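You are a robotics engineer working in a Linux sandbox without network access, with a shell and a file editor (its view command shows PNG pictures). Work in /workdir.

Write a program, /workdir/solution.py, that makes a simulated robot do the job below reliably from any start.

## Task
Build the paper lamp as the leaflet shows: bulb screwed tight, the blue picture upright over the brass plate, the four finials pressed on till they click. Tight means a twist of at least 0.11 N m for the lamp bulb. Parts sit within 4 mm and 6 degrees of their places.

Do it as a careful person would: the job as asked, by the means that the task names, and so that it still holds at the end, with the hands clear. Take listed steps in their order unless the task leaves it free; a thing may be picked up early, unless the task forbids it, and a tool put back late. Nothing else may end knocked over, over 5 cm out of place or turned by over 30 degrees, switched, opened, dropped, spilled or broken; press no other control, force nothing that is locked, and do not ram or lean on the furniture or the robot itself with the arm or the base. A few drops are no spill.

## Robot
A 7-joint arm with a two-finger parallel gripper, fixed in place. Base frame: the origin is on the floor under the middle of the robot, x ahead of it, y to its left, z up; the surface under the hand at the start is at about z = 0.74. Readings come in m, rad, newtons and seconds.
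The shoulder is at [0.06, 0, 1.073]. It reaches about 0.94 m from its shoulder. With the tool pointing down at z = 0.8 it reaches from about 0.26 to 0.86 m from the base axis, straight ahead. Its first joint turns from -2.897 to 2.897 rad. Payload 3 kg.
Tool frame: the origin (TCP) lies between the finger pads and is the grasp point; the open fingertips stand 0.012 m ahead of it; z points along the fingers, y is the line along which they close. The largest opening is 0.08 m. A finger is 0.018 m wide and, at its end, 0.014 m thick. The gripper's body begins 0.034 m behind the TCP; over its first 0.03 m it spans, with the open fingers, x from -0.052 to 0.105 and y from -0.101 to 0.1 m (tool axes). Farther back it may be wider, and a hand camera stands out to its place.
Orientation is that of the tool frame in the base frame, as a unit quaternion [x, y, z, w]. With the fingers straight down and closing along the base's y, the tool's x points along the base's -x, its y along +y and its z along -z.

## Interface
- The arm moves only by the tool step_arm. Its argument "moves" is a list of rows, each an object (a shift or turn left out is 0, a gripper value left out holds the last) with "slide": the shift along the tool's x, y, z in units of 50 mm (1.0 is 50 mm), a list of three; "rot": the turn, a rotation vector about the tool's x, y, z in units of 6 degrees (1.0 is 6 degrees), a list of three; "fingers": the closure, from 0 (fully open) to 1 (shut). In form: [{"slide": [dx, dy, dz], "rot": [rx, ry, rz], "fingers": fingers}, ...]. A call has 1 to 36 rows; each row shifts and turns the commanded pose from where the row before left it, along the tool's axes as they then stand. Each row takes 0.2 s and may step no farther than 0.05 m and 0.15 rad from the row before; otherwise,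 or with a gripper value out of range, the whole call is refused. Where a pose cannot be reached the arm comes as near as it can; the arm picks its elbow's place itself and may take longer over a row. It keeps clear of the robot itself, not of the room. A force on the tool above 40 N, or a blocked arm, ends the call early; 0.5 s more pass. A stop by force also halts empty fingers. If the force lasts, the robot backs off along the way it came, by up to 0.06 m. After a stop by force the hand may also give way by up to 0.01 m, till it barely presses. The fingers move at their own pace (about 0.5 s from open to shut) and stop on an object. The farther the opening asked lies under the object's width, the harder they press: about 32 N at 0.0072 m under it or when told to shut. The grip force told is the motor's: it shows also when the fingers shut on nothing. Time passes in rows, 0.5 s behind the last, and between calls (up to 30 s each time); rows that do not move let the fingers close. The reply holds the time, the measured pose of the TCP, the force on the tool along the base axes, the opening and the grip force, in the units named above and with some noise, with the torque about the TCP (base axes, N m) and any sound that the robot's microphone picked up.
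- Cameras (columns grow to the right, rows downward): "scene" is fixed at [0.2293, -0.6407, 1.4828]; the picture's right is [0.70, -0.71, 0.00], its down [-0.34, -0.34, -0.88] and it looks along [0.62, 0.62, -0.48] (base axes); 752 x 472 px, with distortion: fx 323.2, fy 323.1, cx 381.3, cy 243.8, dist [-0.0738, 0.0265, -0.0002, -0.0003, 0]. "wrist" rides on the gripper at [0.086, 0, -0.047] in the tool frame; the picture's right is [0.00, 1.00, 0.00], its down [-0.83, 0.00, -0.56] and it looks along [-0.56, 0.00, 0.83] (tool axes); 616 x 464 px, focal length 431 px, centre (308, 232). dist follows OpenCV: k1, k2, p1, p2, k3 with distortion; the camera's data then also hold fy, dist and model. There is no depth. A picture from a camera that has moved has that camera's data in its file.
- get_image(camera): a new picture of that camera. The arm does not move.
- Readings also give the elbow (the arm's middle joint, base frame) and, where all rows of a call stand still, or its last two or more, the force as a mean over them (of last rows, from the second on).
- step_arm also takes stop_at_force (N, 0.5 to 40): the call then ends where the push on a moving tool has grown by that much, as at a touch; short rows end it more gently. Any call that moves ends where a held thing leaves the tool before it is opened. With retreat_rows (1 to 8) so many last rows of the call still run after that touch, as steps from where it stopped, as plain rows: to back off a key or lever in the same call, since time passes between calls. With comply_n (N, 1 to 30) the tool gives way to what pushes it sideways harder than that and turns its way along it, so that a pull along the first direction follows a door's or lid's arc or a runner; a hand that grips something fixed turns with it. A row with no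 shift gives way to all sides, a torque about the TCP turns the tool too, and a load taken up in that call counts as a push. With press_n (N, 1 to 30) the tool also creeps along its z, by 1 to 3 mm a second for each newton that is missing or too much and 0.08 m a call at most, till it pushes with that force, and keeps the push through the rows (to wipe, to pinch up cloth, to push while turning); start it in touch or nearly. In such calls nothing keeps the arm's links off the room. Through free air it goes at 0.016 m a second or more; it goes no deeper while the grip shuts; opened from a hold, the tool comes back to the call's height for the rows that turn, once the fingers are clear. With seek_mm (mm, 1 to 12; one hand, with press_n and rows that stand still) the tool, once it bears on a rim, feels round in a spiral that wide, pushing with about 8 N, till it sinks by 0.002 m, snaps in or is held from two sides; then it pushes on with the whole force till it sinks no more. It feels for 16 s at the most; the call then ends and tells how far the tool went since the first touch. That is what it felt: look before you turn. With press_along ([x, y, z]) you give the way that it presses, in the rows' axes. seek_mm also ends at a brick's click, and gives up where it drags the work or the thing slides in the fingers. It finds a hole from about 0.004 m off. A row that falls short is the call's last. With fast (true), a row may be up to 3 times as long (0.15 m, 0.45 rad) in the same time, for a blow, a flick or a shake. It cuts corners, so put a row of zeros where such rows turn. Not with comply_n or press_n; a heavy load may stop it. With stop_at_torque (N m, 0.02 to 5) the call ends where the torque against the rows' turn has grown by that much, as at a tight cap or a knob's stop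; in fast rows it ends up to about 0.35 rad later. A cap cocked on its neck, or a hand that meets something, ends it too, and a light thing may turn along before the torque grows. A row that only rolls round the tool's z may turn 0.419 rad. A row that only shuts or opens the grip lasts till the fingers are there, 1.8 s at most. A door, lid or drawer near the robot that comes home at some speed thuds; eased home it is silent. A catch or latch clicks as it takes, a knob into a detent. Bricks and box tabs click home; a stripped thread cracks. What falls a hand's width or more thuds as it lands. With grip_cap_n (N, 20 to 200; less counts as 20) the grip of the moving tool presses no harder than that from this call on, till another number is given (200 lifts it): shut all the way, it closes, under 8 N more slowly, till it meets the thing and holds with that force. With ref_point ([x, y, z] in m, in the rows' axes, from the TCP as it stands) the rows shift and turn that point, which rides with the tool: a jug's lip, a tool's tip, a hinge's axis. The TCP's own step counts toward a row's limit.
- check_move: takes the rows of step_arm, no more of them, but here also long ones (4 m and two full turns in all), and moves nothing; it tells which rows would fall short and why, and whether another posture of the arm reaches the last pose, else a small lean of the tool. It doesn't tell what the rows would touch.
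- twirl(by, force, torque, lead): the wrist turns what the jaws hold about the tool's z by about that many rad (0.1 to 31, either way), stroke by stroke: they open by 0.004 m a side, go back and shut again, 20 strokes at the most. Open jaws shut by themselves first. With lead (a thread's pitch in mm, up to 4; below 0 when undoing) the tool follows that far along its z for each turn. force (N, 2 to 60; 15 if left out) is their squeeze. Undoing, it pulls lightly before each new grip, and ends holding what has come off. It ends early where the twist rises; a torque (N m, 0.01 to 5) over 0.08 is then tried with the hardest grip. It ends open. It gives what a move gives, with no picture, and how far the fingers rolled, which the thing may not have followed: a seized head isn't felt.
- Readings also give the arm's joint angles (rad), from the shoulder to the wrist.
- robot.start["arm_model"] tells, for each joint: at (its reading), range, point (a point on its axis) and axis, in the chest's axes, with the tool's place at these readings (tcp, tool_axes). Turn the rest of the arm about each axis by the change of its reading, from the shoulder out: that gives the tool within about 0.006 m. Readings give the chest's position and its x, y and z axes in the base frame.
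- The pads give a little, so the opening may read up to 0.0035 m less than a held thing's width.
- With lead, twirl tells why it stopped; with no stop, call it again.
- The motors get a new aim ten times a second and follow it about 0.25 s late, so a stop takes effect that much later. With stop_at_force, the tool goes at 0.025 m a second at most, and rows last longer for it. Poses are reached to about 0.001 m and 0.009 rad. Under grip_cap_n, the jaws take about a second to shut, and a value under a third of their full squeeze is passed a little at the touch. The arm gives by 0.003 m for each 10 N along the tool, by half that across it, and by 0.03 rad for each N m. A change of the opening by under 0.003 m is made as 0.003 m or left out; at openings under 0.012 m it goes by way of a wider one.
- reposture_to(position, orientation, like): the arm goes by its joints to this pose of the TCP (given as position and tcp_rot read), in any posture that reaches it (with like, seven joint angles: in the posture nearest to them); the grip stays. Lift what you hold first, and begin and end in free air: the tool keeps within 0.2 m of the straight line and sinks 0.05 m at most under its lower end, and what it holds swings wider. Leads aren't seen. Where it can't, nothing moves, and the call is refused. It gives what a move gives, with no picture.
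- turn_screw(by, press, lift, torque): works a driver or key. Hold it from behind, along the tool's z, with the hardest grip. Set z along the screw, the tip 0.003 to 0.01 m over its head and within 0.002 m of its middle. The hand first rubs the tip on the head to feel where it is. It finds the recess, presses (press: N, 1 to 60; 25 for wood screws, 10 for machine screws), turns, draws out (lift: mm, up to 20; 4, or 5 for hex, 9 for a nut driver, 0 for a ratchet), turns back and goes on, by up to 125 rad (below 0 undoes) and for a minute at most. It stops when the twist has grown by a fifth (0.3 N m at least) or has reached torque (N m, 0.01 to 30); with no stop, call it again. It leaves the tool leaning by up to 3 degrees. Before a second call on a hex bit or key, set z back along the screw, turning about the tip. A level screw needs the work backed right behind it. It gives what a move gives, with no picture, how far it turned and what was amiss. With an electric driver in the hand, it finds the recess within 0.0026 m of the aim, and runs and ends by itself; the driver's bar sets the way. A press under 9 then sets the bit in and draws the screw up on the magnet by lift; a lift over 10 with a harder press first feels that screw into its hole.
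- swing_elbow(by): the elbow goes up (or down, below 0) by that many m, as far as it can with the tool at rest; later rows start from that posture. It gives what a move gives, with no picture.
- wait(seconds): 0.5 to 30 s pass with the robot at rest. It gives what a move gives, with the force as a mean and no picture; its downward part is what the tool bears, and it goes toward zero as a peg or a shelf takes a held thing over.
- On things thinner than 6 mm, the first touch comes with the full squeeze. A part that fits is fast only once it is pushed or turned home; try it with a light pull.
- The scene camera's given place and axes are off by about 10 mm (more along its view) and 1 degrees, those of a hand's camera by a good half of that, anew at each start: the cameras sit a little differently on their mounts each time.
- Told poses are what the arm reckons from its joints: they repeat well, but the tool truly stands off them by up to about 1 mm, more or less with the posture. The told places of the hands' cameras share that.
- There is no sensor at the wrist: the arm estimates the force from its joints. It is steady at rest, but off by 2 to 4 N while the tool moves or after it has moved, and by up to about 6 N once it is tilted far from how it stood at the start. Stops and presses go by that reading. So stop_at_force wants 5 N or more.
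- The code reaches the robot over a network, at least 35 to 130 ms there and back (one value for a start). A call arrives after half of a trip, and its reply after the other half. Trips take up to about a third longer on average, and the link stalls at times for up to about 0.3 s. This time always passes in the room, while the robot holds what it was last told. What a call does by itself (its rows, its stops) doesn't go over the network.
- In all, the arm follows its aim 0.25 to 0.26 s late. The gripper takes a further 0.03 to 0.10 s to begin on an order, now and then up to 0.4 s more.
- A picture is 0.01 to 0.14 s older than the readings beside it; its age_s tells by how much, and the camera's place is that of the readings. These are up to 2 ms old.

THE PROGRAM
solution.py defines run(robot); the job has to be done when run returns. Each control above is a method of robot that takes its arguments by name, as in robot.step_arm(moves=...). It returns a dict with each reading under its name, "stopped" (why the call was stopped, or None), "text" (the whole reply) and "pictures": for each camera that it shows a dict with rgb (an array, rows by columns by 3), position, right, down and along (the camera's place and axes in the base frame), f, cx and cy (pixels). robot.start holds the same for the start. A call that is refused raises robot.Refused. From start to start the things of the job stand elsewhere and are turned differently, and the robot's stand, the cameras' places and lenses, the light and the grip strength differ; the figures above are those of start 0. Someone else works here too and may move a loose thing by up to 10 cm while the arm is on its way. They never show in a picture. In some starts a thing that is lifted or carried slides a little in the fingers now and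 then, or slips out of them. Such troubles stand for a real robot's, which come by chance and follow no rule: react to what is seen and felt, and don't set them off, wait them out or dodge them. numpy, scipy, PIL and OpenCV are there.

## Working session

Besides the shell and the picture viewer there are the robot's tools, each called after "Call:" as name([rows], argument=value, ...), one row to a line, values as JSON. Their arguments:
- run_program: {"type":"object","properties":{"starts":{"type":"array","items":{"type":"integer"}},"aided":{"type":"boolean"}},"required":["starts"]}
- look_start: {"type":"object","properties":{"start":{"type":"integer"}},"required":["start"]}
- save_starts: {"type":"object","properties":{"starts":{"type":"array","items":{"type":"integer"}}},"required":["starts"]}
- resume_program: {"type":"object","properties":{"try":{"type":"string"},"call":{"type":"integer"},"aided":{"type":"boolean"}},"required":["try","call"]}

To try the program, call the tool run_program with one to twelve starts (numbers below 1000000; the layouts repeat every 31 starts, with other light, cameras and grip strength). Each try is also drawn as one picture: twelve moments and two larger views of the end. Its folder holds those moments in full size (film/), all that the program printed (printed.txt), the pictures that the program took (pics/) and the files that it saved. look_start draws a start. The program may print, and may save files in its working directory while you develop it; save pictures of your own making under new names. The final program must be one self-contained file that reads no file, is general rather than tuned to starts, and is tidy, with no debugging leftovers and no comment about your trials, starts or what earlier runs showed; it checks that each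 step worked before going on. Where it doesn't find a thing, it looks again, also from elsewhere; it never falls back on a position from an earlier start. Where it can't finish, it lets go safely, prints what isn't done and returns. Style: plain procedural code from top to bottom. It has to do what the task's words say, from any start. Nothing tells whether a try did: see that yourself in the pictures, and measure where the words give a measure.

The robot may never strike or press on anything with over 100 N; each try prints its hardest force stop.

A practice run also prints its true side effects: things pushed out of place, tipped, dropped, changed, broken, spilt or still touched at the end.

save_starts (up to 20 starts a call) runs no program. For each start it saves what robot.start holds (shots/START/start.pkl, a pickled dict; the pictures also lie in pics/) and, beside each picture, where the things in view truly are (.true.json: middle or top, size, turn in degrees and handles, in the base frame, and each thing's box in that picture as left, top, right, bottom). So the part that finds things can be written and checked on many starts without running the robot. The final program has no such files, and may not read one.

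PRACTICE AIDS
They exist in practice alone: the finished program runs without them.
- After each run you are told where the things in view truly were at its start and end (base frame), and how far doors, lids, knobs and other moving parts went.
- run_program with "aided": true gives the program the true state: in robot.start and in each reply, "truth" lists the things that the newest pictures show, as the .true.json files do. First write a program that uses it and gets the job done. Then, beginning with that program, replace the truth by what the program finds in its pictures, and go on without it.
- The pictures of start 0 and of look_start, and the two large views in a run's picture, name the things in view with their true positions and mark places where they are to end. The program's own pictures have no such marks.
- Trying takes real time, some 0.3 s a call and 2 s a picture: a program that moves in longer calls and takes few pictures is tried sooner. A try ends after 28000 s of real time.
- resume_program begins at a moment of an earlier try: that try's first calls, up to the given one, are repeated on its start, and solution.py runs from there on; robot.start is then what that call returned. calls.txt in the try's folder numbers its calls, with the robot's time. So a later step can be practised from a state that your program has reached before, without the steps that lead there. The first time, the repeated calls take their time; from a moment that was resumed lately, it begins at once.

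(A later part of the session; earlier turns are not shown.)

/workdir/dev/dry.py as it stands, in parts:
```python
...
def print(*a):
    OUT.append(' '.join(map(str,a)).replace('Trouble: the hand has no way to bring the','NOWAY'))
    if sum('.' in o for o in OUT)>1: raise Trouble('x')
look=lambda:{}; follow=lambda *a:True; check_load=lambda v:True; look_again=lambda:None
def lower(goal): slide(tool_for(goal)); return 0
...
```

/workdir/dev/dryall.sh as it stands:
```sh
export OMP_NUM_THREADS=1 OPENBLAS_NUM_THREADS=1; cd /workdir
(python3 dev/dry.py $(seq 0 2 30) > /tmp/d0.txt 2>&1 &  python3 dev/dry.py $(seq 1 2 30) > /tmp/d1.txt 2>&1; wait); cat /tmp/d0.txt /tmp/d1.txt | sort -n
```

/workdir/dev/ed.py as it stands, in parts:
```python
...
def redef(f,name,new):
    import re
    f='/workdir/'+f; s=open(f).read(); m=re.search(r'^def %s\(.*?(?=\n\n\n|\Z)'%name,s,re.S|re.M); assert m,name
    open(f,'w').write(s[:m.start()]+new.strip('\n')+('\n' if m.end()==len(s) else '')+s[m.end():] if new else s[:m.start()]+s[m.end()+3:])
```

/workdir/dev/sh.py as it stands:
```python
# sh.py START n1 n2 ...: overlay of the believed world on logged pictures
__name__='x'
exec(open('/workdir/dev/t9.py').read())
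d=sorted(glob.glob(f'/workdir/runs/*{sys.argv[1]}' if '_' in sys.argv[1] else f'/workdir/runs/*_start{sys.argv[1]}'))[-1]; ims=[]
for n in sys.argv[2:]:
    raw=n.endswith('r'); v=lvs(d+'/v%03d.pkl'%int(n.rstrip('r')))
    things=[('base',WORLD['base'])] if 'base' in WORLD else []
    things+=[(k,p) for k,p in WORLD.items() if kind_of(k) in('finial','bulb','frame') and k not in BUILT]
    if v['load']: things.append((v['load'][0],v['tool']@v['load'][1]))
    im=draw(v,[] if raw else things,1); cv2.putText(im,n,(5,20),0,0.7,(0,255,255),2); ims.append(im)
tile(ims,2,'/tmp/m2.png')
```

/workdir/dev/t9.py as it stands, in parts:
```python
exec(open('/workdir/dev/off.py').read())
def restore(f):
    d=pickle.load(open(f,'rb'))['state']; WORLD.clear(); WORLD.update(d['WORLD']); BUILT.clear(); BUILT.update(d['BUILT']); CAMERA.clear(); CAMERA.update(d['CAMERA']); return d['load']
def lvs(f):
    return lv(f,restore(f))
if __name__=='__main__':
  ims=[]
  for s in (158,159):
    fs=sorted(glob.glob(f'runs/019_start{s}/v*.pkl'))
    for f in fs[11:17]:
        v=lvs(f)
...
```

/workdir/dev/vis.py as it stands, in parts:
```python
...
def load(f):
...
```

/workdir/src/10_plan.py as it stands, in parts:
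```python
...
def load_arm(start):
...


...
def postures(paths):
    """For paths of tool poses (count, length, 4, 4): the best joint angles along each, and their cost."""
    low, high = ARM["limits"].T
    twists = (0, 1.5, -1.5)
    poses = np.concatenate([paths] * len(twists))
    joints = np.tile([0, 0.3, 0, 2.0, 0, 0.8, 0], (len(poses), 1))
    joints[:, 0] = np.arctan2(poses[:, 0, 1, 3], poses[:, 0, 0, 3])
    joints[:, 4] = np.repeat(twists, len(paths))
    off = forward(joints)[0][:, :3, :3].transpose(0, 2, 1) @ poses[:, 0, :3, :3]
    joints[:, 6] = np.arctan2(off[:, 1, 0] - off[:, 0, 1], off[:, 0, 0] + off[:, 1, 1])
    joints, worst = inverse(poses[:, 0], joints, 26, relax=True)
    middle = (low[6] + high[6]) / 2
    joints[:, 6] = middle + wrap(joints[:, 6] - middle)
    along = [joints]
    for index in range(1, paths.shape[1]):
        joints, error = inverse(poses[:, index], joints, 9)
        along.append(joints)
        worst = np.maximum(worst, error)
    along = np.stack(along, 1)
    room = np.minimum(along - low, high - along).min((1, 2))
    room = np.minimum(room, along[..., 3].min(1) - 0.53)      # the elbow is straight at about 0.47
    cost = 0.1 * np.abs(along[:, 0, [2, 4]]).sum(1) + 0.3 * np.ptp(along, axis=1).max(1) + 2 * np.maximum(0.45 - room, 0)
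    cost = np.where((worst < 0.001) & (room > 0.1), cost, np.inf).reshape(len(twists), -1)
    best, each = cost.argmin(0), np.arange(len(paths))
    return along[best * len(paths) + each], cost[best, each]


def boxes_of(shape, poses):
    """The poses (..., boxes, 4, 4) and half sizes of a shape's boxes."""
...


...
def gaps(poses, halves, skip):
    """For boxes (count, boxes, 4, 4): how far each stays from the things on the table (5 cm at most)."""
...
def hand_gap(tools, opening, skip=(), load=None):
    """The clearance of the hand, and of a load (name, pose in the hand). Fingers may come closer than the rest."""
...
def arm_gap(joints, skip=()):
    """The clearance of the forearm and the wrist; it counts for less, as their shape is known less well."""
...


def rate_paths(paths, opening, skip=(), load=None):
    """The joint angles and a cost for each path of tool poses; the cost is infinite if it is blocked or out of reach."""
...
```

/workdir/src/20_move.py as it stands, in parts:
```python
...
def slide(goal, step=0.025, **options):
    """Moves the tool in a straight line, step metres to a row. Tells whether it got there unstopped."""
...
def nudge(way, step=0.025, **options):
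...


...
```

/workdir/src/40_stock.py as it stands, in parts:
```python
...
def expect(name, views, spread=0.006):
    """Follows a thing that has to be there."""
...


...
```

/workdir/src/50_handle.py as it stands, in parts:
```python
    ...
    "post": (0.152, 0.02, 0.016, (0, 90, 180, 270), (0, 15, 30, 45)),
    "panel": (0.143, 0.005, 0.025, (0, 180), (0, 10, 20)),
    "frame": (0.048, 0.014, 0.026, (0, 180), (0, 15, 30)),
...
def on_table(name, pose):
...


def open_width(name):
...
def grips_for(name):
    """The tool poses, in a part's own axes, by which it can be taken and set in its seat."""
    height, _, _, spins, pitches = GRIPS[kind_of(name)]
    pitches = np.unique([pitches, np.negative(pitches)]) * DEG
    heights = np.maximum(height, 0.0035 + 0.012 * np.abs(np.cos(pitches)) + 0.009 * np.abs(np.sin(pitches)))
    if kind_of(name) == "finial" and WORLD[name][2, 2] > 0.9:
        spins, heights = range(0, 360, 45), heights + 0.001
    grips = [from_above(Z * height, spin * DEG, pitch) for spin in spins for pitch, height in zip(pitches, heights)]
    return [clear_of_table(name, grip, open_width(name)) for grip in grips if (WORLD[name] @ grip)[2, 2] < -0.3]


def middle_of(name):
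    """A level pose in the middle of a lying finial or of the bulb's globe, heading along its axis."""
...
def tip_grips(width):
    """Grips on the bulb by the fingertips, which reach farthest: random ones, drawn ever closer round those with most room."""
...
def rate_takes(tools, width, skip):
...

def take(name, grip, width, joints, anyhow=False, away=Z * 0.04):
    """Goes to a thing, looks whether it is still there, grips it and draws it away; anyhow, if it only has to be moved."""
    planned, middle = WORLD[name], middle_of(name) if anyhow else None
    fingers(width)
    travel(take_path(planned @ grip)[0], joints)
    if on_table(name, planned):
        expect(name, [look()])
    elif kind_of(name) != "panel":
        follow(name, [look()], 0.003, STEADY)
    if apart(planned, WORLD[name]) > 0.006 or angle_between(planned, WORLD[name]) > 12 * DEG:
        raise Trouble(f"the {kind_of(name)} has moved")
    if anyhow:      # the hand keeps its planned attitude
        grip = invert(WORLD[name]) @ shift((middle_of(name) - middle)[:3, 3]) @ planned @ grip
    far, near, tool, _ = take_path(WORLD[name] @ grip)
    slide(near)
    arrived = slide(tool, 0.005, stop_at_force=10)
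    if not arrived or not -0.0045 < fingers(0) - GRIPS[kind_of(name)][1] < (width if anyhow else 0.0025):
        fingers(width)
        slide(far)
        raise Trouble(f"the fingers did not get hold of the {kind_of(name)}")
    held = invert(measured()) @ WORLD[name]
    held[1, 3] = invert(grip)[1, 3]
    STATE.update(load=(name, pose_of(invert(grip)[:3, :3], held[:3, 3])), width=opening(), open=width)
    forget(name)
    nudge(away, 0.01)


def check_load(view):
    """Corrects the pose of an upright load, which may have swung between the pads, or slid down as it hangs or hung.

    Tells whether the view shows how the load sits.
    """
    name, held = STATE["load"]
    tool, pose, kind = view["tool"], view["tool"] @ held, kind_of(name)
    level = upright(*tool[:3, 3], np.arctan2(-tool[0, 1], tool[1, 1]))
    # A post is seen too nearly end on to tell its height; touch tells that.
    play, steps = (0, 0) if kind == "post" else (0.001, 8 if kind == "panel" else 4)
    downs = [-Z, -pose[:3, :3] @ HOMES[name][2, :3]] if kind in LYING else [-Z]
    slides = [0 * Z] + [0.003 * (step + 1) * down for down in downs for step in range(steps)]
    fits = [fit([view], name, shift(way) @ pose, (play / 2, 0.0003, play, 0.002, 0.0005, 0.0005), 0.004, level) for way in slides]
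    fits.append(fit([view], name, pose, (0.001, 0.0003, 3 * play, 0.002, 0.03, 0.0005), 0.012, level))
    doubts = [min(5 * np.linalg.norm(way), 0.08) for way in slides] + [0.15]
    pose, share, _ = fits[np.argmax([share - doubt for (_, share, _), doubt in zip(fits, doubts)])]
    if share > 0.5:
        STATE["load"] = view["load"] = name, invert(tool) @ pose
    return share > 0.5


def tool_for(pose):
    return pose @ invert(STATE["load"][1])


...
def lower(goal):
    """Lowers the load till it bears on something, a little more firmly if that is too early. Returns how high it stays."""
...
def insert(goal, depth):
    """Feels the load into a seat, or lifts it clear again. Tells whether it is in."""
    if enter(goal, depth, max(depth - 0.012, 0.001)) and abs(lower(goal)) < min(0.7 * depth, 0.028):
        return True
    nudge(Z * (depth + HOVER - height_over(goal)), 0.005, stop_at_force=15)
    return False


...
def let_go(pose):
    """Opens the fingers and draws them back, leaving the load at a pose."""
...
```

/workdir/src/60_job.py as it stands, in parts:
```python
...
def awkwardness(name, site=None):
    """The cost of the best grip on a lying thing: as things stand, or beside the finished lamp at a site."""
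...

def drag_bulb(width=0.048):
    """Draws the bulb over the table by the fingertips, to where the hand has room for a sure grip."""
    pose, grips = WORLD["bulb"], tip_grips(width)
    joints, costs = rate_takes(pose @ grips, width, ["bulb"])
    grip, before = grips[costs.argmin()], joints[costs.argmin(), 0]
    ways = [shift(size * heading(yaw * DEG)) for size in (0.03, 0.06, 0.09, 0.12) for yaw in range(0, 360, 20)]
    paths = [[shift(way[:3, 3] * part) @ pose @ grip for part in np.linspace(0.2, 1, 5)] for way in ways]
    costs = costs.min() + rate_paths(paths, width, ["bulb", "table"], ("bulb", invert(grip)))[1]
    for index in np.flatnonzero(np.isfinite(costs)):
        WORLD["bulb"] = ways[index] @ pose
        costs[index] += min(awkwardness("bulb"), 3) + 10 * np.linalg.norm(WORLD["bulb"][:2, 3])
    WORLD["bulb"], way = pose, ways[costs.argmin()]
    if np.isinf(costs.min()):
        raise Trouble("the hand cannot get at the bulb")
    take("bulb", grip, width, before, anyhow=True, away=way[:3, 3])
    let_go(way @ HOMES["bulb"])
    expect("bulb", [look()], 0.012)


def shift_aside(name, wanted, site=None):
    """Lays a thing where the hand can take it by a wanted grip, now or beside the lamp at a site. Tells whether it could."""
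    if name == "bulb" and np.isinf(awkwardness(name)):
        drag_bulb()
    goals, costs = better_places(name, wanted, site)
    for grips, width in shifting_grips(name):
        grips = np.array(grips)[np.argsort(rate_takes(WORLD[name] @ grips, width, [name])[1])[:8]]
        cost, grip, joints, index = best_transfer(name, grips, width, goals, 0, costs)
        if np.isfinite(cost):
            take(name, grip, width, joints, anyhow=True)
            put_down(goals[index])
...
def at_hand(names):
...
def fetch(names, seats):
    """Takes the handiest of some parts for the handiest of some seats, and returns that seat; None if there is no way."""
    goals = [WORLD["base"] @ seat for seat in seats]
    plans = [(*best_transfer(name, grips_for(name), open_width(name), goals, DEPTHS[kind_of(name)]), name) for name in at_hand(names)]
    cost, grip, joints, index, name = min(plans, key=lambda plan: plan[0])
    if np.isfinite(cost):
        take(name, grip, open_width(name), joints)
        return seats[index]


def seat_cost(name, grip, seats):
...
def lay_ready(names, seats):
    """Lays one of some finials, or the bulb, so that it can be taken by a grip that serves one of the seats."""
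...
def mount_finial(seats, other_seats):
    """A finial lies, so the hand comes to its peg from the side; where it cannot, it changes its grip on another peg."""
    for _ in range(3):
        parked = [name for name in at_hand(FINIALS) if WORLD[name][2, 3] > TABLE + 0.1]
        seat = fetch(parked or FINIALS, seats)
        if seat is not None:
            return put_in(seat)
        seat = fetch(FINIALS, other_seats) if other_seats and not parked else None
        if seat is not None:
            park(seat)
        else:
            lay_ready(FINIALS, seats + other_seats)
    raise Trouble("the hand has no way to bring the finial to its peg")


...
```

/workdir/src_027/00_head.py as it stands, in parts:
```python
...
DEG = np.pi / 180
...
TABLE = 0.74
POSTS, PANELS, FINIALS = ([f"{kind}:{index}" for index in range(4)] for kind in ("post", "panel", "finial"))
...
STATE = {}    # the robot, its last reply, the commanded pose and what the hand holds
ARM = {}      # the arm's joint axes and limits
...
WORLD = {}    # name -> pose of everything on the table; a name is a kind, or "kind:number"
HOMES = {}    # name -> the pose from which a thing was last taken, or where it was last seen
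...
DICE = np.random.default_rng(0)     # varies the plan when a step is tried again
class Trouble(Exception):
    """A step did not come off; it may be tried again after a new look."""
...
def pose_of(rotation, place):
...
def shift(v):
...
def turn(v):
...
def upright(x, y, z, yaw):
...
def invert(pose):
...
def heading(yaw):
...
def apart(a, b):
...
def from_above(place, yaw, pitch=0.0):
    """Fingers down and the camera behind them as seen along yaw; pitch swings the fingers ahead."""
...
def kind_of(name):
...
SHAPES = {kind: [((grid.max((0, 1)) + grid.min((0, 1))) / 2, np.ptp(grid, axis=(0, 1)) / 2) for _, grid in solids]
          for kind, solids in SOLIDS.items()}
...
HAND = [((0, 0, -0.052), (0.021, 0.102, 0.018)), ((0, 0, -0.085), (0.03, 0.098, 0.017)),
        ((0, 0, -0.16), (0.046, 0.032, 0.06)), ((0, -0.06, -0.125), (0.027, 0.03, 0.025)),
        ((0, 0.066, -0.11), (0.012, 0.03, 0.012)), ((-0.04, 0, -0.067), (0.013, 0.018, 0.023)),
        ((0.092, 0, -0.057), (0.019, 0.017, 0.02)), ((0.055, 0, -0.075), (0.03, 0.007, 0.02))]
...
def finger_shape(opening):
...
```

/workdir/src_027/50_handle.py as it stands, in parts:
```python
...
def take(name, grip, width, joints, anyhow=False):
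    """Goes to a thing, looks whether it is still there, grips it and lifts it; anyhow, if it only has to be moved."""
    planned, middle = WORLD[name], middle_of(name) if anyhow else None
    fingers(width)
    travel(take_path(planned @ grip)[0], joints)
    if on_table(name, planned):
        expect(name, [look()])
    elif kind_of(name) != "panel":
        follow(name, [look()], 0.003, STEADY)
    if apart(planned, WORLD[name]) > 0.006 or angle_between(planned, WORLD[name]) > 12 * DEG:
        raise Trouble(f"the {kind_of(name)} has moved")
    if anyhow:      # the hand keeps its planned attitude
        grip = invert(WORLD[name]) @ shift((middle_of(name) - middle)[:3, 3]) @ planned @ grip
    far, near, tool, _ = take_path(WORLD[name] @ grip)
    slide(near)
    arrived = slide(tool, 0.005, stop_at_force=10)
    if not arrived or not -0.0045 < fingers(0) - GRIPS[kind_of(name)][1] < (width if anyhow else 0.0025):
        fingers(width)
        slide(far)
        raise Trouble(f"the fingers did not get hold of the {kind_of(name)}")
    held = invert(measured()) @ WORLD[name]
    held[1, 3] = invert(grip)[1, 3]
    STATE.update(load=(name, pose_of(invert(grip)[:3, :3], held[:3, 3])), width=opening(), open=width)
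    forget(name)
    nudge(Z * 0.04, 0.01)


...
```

```bash
cd /workdir && cat > dev/t29.py <<'E'
__name__='x'
exec(open('/workdir/dev/t9.py').read())
np.set_printoptions(precision=3)
for d in sys.argv[1:]:
    S=pickle.load(open(f'runs/{d}/stock.pk','rb')); load_arm(S['start']); WORLD.clear(); WORLD.update(S['WORLD']); STATE.update(attempt=0,load=None,ground=S['ground']); del WORLD['base']
    B=WORLD['bulb']; print(d,'globe',middle_of('bulb')[:3,3], 'leaflet',WORLD['leaflet'][:3,3],'shoulder',ARM['points'][1], 'awk',awkwardness('bulb'))
    for k in range(3):
        g=tip_grips(0.048); T=B@g; j,c=postures(T[:,None]); tc=rate_takes(T,0.048,['bulb'])[1]; i=tc.argmin()
        ways = [shift(size * heading(yaw * DEG)) for size in (0.03, 0.06, 0.09, 0.12) for yaw in range(0, 360, 20)]
        paths = [[shift(way[:3, 3] * part) @ T[i] for part in np.linspace(0.2, 1, 5)] for way in ways]
        pc=rate_paths(paths, 0.048, ["bulb", "table"], ("bulb", invert(g[i])))[1]
        print(' hand %.4f arm %.4f'%(hand_gap(T,0.048,['bulb'])[0],arm_gap(j[:,0],['bulb'])[0]),j[0,0],T[0][:3,2],T[0][:3,1],'take %.1f'%tc.min(),'drags',np.isfinite(pc).sum())
E
python3 dev/t29.py 030_start362 029_start331 030_start358 030_start389; python3 dev/sh.py 362 $(grep -B1 "187.9 follow bulb" runs/030_start362/log.txt | grep -o "#[0-9]*" | tr -d '#' | head -1)
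```

```text
030_start362 globe [ 0.912 -0.187  0.759] leaflet [0.946 0.098 0.74 ] shoulder [0.06  0.    1.073] awk inf
 hand 0.0059 arm 0.0059 [-0.072  1.468 -0.25   0.632 -0.426  0.61  -2.705] [ 0.402 -0.483 -0.778] [-0.268 -0.874  0.405] take 2.0 drags 0
 hand 0.0057 arm 0.0059 [-0.07   1.465 -0.255  0.639 -0.427  0.604 -2.697] [ 0.404 -0.485 -0.775] [-0.271 -0.873  0.405] take 2.0 drags 0
 hand 0.0061 arm 0.0059 [-0.074  1.467 -0.246  0.631 -0.424  0.614 -2.709] [ 0.399 -0.481 -0.781] [-0.267 -0.875  0.403] take 2.0 drags 0
029_start331 globe [ 0.914 -0.186  0.759] leaflet [0.948 0.098 0.74 ] shoulder [0.06  0.    1.073] awk inf
 hand 0.0054 arm 0.0052 [-0.074  1.47  -0.25   0.632 -0.413  0.592 -2.754] [ 0.415 -0.473 -0.778] [-0.229 -0.881  0.414] take 2.1 drags 0
 hand 0.0053 arm 0.0052 [-0.074  1.469 -0.25   0.633 -0.412  0.593 -2.757] [ 0.414 -0.472 -0.779] [-0.227 -0.882  0.414] take 2.1 drags 0
 hand 0.0053 arm 0.0054 [-0.076  1.467 -0.242  0.632 -0.411  0.603 -2.759] [ 0.405 -0.47  -0.784] [-0.229 -0.883  0.411] take 2.0 drags 0
030_start358 globe [ 0.88  -0.164  0.759] leaflet [0.913 0.133 0.74 ] shoulder [0.06  0.    1.073] awk inf
 hand 0.0304 arm 0.0042 [-0.254  1.388  0.062  0.632  0.133  0.962 -3.355] [ 0.199  0.125 -0.972] [-0.087 -0.986 -0.144] take 1.6 drags 8
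 hand 0.0302 arm 0.0042 [-0.256  1.389  0.064  0.63   0.141  0.963 -3.369] [ 0.2    0.132 -0.971] [-0.078 -0.986 -0.151] take 1.6 drags 9
 hand 0.0282 arm 0.0034 [-0.255  1.385  0.064  0.641  0.134  0.947 -3.509] [ 0.208  0.123 -0.97 ] [ 0.062 -0.992 -0.112] take 1.7 drags 2
030_start389 globe [ 0.878 -0.164  0.759] leaflet [0.911 0.132 0.74 ] shoulder [0.06  0.    1.073] awk inf
 hand 0.0069 arm 0.0045 [-0.252  1.386  0.058  0.632  0.118  0.971 -0.579] [ 0.187  0.111 -0.976] [-0.275  0.96   0.056] take 1.6 drags 2
 hand 0.0069 arm 0.0046 [-0.257  1.386  0.062  0.634  0.134  0.97  -0.587] [ 0.192  0.127 -0.973] [-0.273  0.959  0.071] take 1.6 drags 2
 hand 0.0110 arm 0.0038 [-0.257  1.385  0.063  0.638  0.133  0.955 -0.845] [ 0.202  0.123 -0.972] [-0.502  0.865  0.005] take 1.7 drags 2Traceback (most recent call last):
  File "/workdir/dev/sh.py", line 11, in <module>
    tile(ims,2,'/tmp/m2.png')
    ~~~~^^^^^^^^^^^^^^^^^^^^^
  File "<string>", line 25, in tile
    return _nx.concatenate(arrs, 0, dtype=dtype, casting=casting)
           ~~~~~~~~~~~~~~~^^^^^^^^^^^^^^^^^^^^^^^^^^^^^^^^^^^^^^^
ValueError: need at least one array to concatenate
```

```bash
cd /workdir && cat >> dev/t29.py <<'E'
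    for yaw in range(60,300,20):
        P=np.array([shift(0.03*heading(yaw*DEG)*p)@T[i] for p in (0.2,0.6,1)]); j,c=postures(P[None]); hg=gaps(*boxes_of(finger_shape(0.048)+HAND,P),['bulb','table'])[-1]
        print('  ',yaw,'hand %.4f box %d'%(hg.min(),hg.argmin()),'load %.4f'%gaps(*boxes_of(SHAPES['bulb'],P@invert(g[i])),['bulb','table']).min(),'arm %.4f'%arm_gap(j[0],['bulb']).min(),'c %.1f'%c[0])
E
python3 dev/t29.py 030_start362 030_start389 | grep -v "^ hand"
```

```text
030_start362 globe [ 0.912 -0.187  0.759] leaflet [0.946 0.098 0.74 ] shoulder [0.06  0.    1.073] awk inf
   60 hand 0.0008 box 4 load 0.0202 arm 0.0078 c inf
   80 hand 0.0076 box 10 load 0.0160 arm 0.0074 c inf
   100 hand 0.0007 box 5 load 0.0172 arm 0.0093 c 0.7
   120 hand -0.0091 box 5 load 0.0241 arm 0.0088 c 0.6
   140 hand -0.0170 box 5 load 0.0305 arm 0.0080 c 0.6
   160 hand -0.0222 box 5 load 0.0253 arm 0.0068 c 0.5
   180 hand -0.0240 box 5 load 0.0235 arm 0.0007 c 0.5
   200 hand -0.0222 box 5 load 0.0254 arm -0.0061 c 0.6
   220 hand -0.0170 box 5 load 0.0306 arm -0.0106 c 0.6
   240 hand -0.0158 box 6 load 0.0386 arm -0.0109 c 0.6
   260 hand -0.0106 box 6 load 0.0484 arm -0.0139 c 0.7
   280 hand -0.0026 box 6 load 0.0500 arm -0.0120 c inf
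030_start389 globe [ 0.878 -0.164  0.759] leaflet [0.911 0.132 0.74 ] shoulder [0.06  0.    1.073] awk inf
   60 hand 0.0227 box 3 load 0.0255 arm 0.0021 c inf
   80 hand 0.0205 box 2 load 0.0209 arm 0.0028 c 0.7
   100 hand 0.0240 box 6 load 0.0213 arm 0.0039 c 0.6
   120 hand 0.0147 box 6 load 0.0254 arm 0.0041 c 0.5
   140 hand 0.0074 box 6 load 0.0345 arm 0.0034 c 0.5
   160 hand 0.0031 box 6 load 0.0367 arm 0.0032 c 0.5
   180 hand 0.0021 box 6 load 0.0349 arm 0.0033 c 0.6
   200 hand 0.0047 box 6 load 0.0368 arm 0.0035 c 0.6
   220 hand 0.0105 box 6 load 0.0420 arm 0.0043 c 0.6
   240 hand 0.0189 box 6 load 0.0500 arm 0.0042 c 0.6
   260 hand 0.0287 box 6 load 0.0500 arm 0.0042 c inf
   280 hand 0.0376 box 4 load 0.0500 arm 0.0038 c inf
```

```bash
cd /workdir && cat > dev/t30.py <<'E'
__name__='x'
exec(open('/workdir/dev/t9.py').read())
np.set_printoptions(precision=3)
def between(a,b,p): return pose_of(a[:3,:3]@Rotation.from_rotvec(p*Rotation.from_matrix(a[:3,:3].T@b[:3,:3]).as_rotvec()).as_matrix(),a[:3,3]+p*(b-a)[:3,3])
for d in sys.argv[1:]:
    S=pickle.load(open(f'runs/{d}/stock.pk','rb')); load_arm(S['start']); WORLD.clear(); WORLD.update(S['WORLD']); STATE.update(attempt=0,load=None,ground=S['ground']); del WORLD['base']
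    B=WORLD['bulb']; M=middle_of('bulb'); c=M[:3,3]
    g=tip_grips(0.048); T=B@g; tc=rate_takes(T,0.048,['bulb'])[1]; i=tc.argmin(); t=T[i]
    R=DICE.uniform((-0.08,-0.08,-0.7,-0.6),(0.03,0.08,0.7,0.6),(600,4))
    moves=[shift(c+(x,y,0))@turn(Z*yaw)@shift(-c) for x,y,yaw,p in R]
    ends=[m@shift(c)@turn(t[:3,1]*p)@shift(-c)@t for m,(x,y,yaw,p) in zip(moves,R)]
    t0=time.time(); pc=rate_paths([[between(t,e,p) for p in np.linspace(0.2,1,5)] for e in ends],0.048,['bulb'])[1]
    ok=np.flatnonzero(np.isfinite(pc)); print(d,len(ok),time.time()-t0)
    for k in sorted(ok,key=lambda k:np.linalg.norm((c+(*R[k,:2],0))[:2]))[:5]:
        WORLD['bulb']=moves[k]@B; print('  ',R[k],'%.1f'%pc[k],'awk %.1f'%awkwardness('bulb'))
E
python3 dev/t30.py 030_start362 029_start331 030_start389 030_start358
```

```text
030_start362 7 0.9173984527587891
   [-0.062  0.051  0.469 -0.534] 1.1 awk 1.6
   [-0.051  0.069  0.665 -0.555] 1.3 awk 1.1
   [-0.022  0.066  0.337 -0.242] 1.3 awk 1.3
   [-0.026  0.034  0.141 -0.241] 1.2 awk 1.7
   [-0.029  0.016  0.111 -0.278] 1.3 awk inf
029_start331 14 0.901684045791626
   [-0.064  0.067  0.452 -0.519] 1.1 awk 1.3
   [-0.064  0.065  0.343 -0.57 ] 1.3 awk 1.1
   [-0.056  0.076  0.557 -0.344] 1.1 awk 1.1
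   [-0.057  0.066  0.41  -0.55 ] 1.3 awk 1.3
   [-0.055  0.054  0.224 -0.477] 1.4 awk 1.6
030_start389 15 1.0898728370666504
   [-0.051  0.015 -0.448 -0.333] 1.4 awk 0.6
   [-0.061 -0.05  -0.12  -0.116] 1.0 awk 1.1
   [-0.035  0.033 -0.534 -0.216] 1.1 awk 1.1
   [-0.053 -0.07  -0.09  -0.048] 1.0 awk 1.4
   [-0.052 -0.064 -0.02  -0.137] 1.0 awk 1.4
030_start358 9 0.9652981758117676
   [-0.056 -0.043 -0.402  0.261] 1.1 awk 0.9
   [-0.043 -0.054 -0.495  0.224] 1.3 awk 1.2
   [-0.025 -0.01  -0.066  0.054] 1.2 awk inf
   [-0.024 -0.015 -0.21   0.15 ] 1.3 awk inf
   [-0.025 -0.049 -0.251  0.059] 1.3 awk 1.6
```

```bash
cd /workdir && cat > /tmp/e3.py <<'E'
import sys; sys.path.insert(0,'/workdir/dev'); from ed import *
H='src/50_handle.py'; J='src/60_job.py'; S='src/40_stock.py'
sub(H,'anyhow=False, away=Z * 0.04):','anyhow=False, lift=0.04):')
sub(H,'grips it and draws it away; anyhow','grips it and lifts it; anyhow')
sub(H,'nudge(away, 0.01)','nudge(Z * lift, 0.01)')
redef(J,'drag_bulb','''
def drag_bulb(width=0.048):
    """Draws the bulb over the table by the fingertips, the hand turning about its globe, to where a sure grip has room."""
    def dragged(x, y, yaw, pitch):
        return middle @ upright(x, y, 0, yaw) @ turn(tool[:3, 1] * pitch) @ invert(middle)

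    pose, middle, grips = WORLD["bulb"], shift(middle_of("bulb")[:3, 3]), tip_grips(width)
    joints, costs = rate_takes(pose @ grips, width, ["bulb"])
    if np.isinf(costs.min()):
        raise Trouble("the hand cannot get at the bulb")
    grip, before, tool = grips[costs.argmin()], joints[costs.argmin(), 0], pose @ grips[costs.argmin()]
    drags = DICE.uniform(-1, 1, (4000, 4)) * (0.08, 0.08, 0.7, 0.6)
    ends = np.array([dragged(*drag[:3], 0) @ pose for drag in drags])
    paths = [[dragged(*drag * part) @ tool for part in (0.15, 0.4, 0.7, 1)] for drag in drags]
    costs = rate_paths([[*path, path[-1] @ shift(-Z * 0.06)] for path in paths], width, ["bulb"])[1]
    costs[gaps(*boxes_of(SHAPES["bulb"], ends), ["bulb", "table"]).min(1) < 0.005] = np.inf
    costs += 20 * np.linalg.norm(ends[:, :2, 3], axis=1)
    nearest = costs.argsort()[:12]
    for index in nearest:
        WORLD["bulb"] = ends[index]
        costs[index] += min(awkwardness("bulb"), 4)
    WORLD["bulb"], best = pose, nearest[costs[nearest].argmin()]
    if np.isinf(costs[best]):
        raise Trouble("the hand has no room to drag the bulb")
    take("bulb", grip, width, before, anyhow=True, lift=0)
    slide(STATE["aim"] @ invert(tool) @ paths[best][-1], 0.006, stop_at_force=12)
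    let_go(ends[best])
    expect("bulb", [look()], 0.012)
''')
# no contorted postures
sub('src/10_plan.py','''    room = np.minimum(room, along[..., 3].min(1) - 0.53)      # the elbow is straight at about 0.47
''','''    room = np.minimum(room, along[..., 3].min(1) - 0.53)      # the elbow is straight at about 0.47
    room = np.minimum(room, 1 - np.abs(along[..., 2]).max(1))       # and should stay above the arm
''')
sub(J,'''        parked = [name for name in at_hand(FINIALS) if WORLD[name][2, 3] > TABLE + 0.1]
        seat = fetch(parked or FINIALS, seats)
''','''        parked = [name for name in at_hand(FINIALS) if not on_table(name, WORLD[name])]
        if count == 0 and STATE["attempt"] in (2, 4) and not parked:      # trouble that comes back may pass with a new lie
            lay_ready(FINIALS, seats + other_seats)
        seat = fetch(parked or FINIALS, seats)
''')
sub(J,'''    for _ in range(3):
        parked''','''    for count in range(3):
        parked''')
# panels: deeper grip, and a new one after a long slide
sub(H,'"panel": (0.143,','"panel": (0.136,')
sub(H,'''    grips = [from_above(Z * height, spin * DEG, pitch) for''','''    ahead = shift(X * 0.0025 * (kind_of(name) == "panel"))      # this has the hand midway between two pegs
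    grips = [from_above(Z * height, spin * DEG, pitch) @ ahead for''')
sub(H,'''def tool_for(pose):''','''def check_hold():
    """Sets a panel back in its slot if it has slid far down in the fingers as it was lifted."""
    name, held = STATE["load"]
    check_load(look())
    if apart(held, STATE["load"][1]) > 0.012:
        lower(HOMES[name])
        let_go(HOMES[name])
        raise Trouble("the panel has slid in the fingers")
    STATE["load"] = name, held


def tool_for(pose):''')
sub(J,'''        take(name, grip, open_width(name), joints)
        return seats[index]''','''        take(name, grip, open_width(name), joints)
        if name in PANELS and STATE["attempt"] < 2:
            check_hold()
        return seats[index]''')
sub(H,'8 if kind == "panel" else 4','10 if kind == "panel" else 4')
sub(H,'min(0.7 * depth, 0.028)','min(0.7 * depth, 0.032)')
E
python3 /tmp/e3.py && sed -i 's/check_load=lambda v:True/check_load=lambda v:True; check_hold=lambda:None/' dev/dry.py; cat > dev/t31.py <<'E'
__name__='x'
exec(open('/workdir/dev/t9.py').read())
np.set_printoptions(precision=1)
f=sorted(glob.glob('runs/030_start353/v*.pkl')); restore([x for x in f if 'v324' in x][0])
for h in (0.143,0.139,0.136):
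  for dx in (0,0.0025,0.004):
    T=np.array([WORLD['base']@turn(Z*0)@shift((0,-0.06,0))@from_above(Z*h,0,0)@shift(X*dx)])
    print(h,dx,gaps(*boxes_of(finger_shape(0.03)+HAND,T),[])[0]*1000)
E
python3 dev/t31.py
```

```text
0.143 0 [41.  39.5 41.  39.5 19.  28.  50.  50.  50.   4.   9.  15. ]
0.143 0.0025 [38.5 37.  38.5 37.  19.  28.  50.  50.  50.   5.5 11.5 15. ]
0.143 0.004 [37.  35.5 37.  35.5 19.  28.  50.  50.  50.   7.  13.  15. ]
0.139 0 [41.  39.5 41.  39.5 15.5 26.  50.  50.  50.   3.   9.  11. ]
0.139 0.0025 [38.5 37.  38.5 37.  15.5 24.  50.  50.  50.   5.5 11.5 11. ]
0.139 0.004 [37.  35.5 37.  35.5 15.5 24.  50.  50.  50.   7.  13.  11. ]
0.136 0 [41.  39.5 41.  39.5 15.5 26.  50.  50.  50.   3.   9.   8. ]
0.136 0.0025 [38.5 37.  38.5 37.  15.5 23.5 50.  50.  50.   5.5 11.5  8. ]
0.136 0.004 [37.  35.5 37.  35.5 15.5 22.  50.  50.  50.   7.  13.   8. ]
```

```bash
cd /workdir && python3 - <<'E'
import sys; sys.path.insert(0,'/workdir/dev'); from ed import *
sub('src/50_handle.py','''shift(X * 0.0025 * (kind_of(name) == "panel"))      # this has the hand midway between two pegs''','''shift(X * 0.007 * (kind_of(name) == "panel"))      # so the hand's back and its camera clear the pegs''')
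E
cp runs/030_start349/stock.pk dev/stock/8.pk; cp runs/030_start362/stock.pk dev/stock/21.pk; bash dev/dryall.sh | cut -c1-200
```

```text
0 ok 36s fi0/0 ->133 fi1/0 ->352 bub/0 fi0/0 fi2/15 fi3/15 fi1/0
1 ok 25s bae/0 ->6 bub/0 po1/30 po0/30 fi3/0 park fi3/0 fi0/15 fi1/15 fi2/0 ->67 fi2/0
2 ok 24s fi0/0 ->140 fi1w50/0 ->448 bub/0 fi1/15 fi0/0 fi3/0 fi2w50/0 ->501 fi2/0
3 ok 32s fi1/0 ->157 bae/0 ->59 bub/0 po1/30 po0/30 fi1/0 park fi1/0 fi2/0 fi3/0 fi0/0
4 ok 25s fi0w26/15 ->294 bub/0 po1/30 po0/30 fi3/0 park fi3/0 fi0/0 fi2/0 fi1w50/0 ->200 fi1/0
5 ok 45s fi0w50/0 ->183 fi1/0 ->432 bub/0 ->71 bub/0 fi1/0 park fi1/15 fi3/0 fi0/0 fi2/0
6 ok 37s fi0/0 ->212 bub/15 ->567 bub/0 fi0/0 park fi0/0 fi1/0 fi3/0 fi2/0
7 ok 33s fi0w50/0 ->231 fi1/0 ->234 bae/0 ->31 bub/10 fi3/15 fi0/15 fi1/0 fi2w50/0 ->103 fi2/0
8 ok 47s fi2/0 ->411 bae/0 ->35 bubw52/0 ->298 bub/0 fi3/45 fi1/0 fi2/0 fi0/15 ->435 fi0/0
9 ok 44s fi1/0 ->385 bub/15 ->74 bub/0 fi1/15 fi2/0 fi0/30 ->307 fi0/0 fi3/15 ->102 fi3/0
10 ok 21s bub/0 fi1/0 fi0/0 fi2/15 fi3w50/0 ->497 fi3/0
11 ok 26s bae/0 ->30 bub/0 fi3/15 fi0/0 fi1/0 fi2/0
12 ok 31s fi0w50/0 ->349 fi1/0 ->208 fi2/0 ->245 bub/15 ->276 bub/0 fi0/15 fi3/0 fi2/0 fi1/0
13 ok 38s fi0w44/15 ->325 bub/20 fi0/0 park fi0/0 fi3/0 fi1/0 fi2w50/0 ->146 fi2/0
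14 ok 28s fi0/0 ->381 fi1w50/15 ->188 fi2/0 ->323 bub/0 po3/30 fi0/0 park fi0/0 fi2/0 fi1/0 fi3/30 ->195 fi3/0
15 ok 22s bub/40 fi0/15 fi2/0 fi1/15 fi3w50/0 ->408 fi3/0
16 ok 30s fi0/0 ->228 fi2/0 ->375 fi3/0 ->234 bub/0 fi2/0 fi3/0 fi0/0 fi1w50/30 ->173 fi1/0
17 ok 52s fi0/0 ->176 fi2/15 ->371 bae/0 ->67 bubw48/13 bub/0 ->292 bub/0 po1/30 po0/30 fi3/0 park fi3/0 fi2/30 fi0/0 fi1w44/15 ->491 fi1/0
18 ok 39s fi0/0 ->346 fi1w50/15 ->530 bae/0 ->37 bub/0 fi2/15 fi1/45 fi0/0 fi3/0
19 ok 40s fi0/0 ->206 bae/0 ->38 bub/0 fi0/0 park fi0/0 fi2/0 fi1/0 fi3/0
20 ok 39s fi1/0 ->142 bae/0 ->28 bub/0 fi1/0 park fi1/0 fi3/0 fi2/0 fi0/0
21 ok 42s fi1/15 ->255 bae/0 ->100 bubw48/39 bub/0 ->391 bub/0 po2/30 po3/30 fi3/0 park fi3/0 fi1/0 fi2/0 fi0/0
22 ok 29s fi0/0 ->94 bae/0 ->39 bub/0 po1/30 po0/30 fi3/30 fi1/0 fi0/0 fi2/15
23 ok 34s bub/0 ->182 bae/0 ->10 bub/0 po2/30 po3/30 fi1/15 fi2/15 fi0/0 fi3w50/0 ->147 fi3/0
24 ok 23s fi0/0 ->388 bub/0 fi3/45 fi1/0 fi2/15 fi0/0
25 ok 37s fi0/0 ->405 bub/10 fi0/0 fi1/0 fi2/30 park fi2/0 fi3w50/0 ->530 fi3/0
26 ok 35s fi1w50/0 ->319 bae/0 ->35 bub/0 fi1/0 park fi1/0 fi0/15 fi2/0 fi3/15
27 ok 34s fi0/0 ->221 fi1/0 ->189 bae/0 ->115 bub/0 ->315 bub/0 po1/30 po0/30 fi0/0 park fi0/0 fi1/0 fi2/0 fi3/30 ->278 fi3/0
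28 ok 26s bub/20 fi1/15 fi3/0 fi0/0 fi2/15
29 ok 43s fi2/0 ->260 bae/0 ->113 fi1w44/15 ->135 bub/30 fi3/15 fi1/15 fi2/0 fi0w50/0 ->211 fi0/0
30 ok 29s fi0/0 ->486 bub/0 po2/30 fi0/15 fi1/0 fi3/0 fi2/45
```

```bash
cd /workdir && cat src/*.py dev/log.py > solution.py && python3 -c "import ast;ast.parse(open('solution.py').read())"
```

```text
(no output)
```

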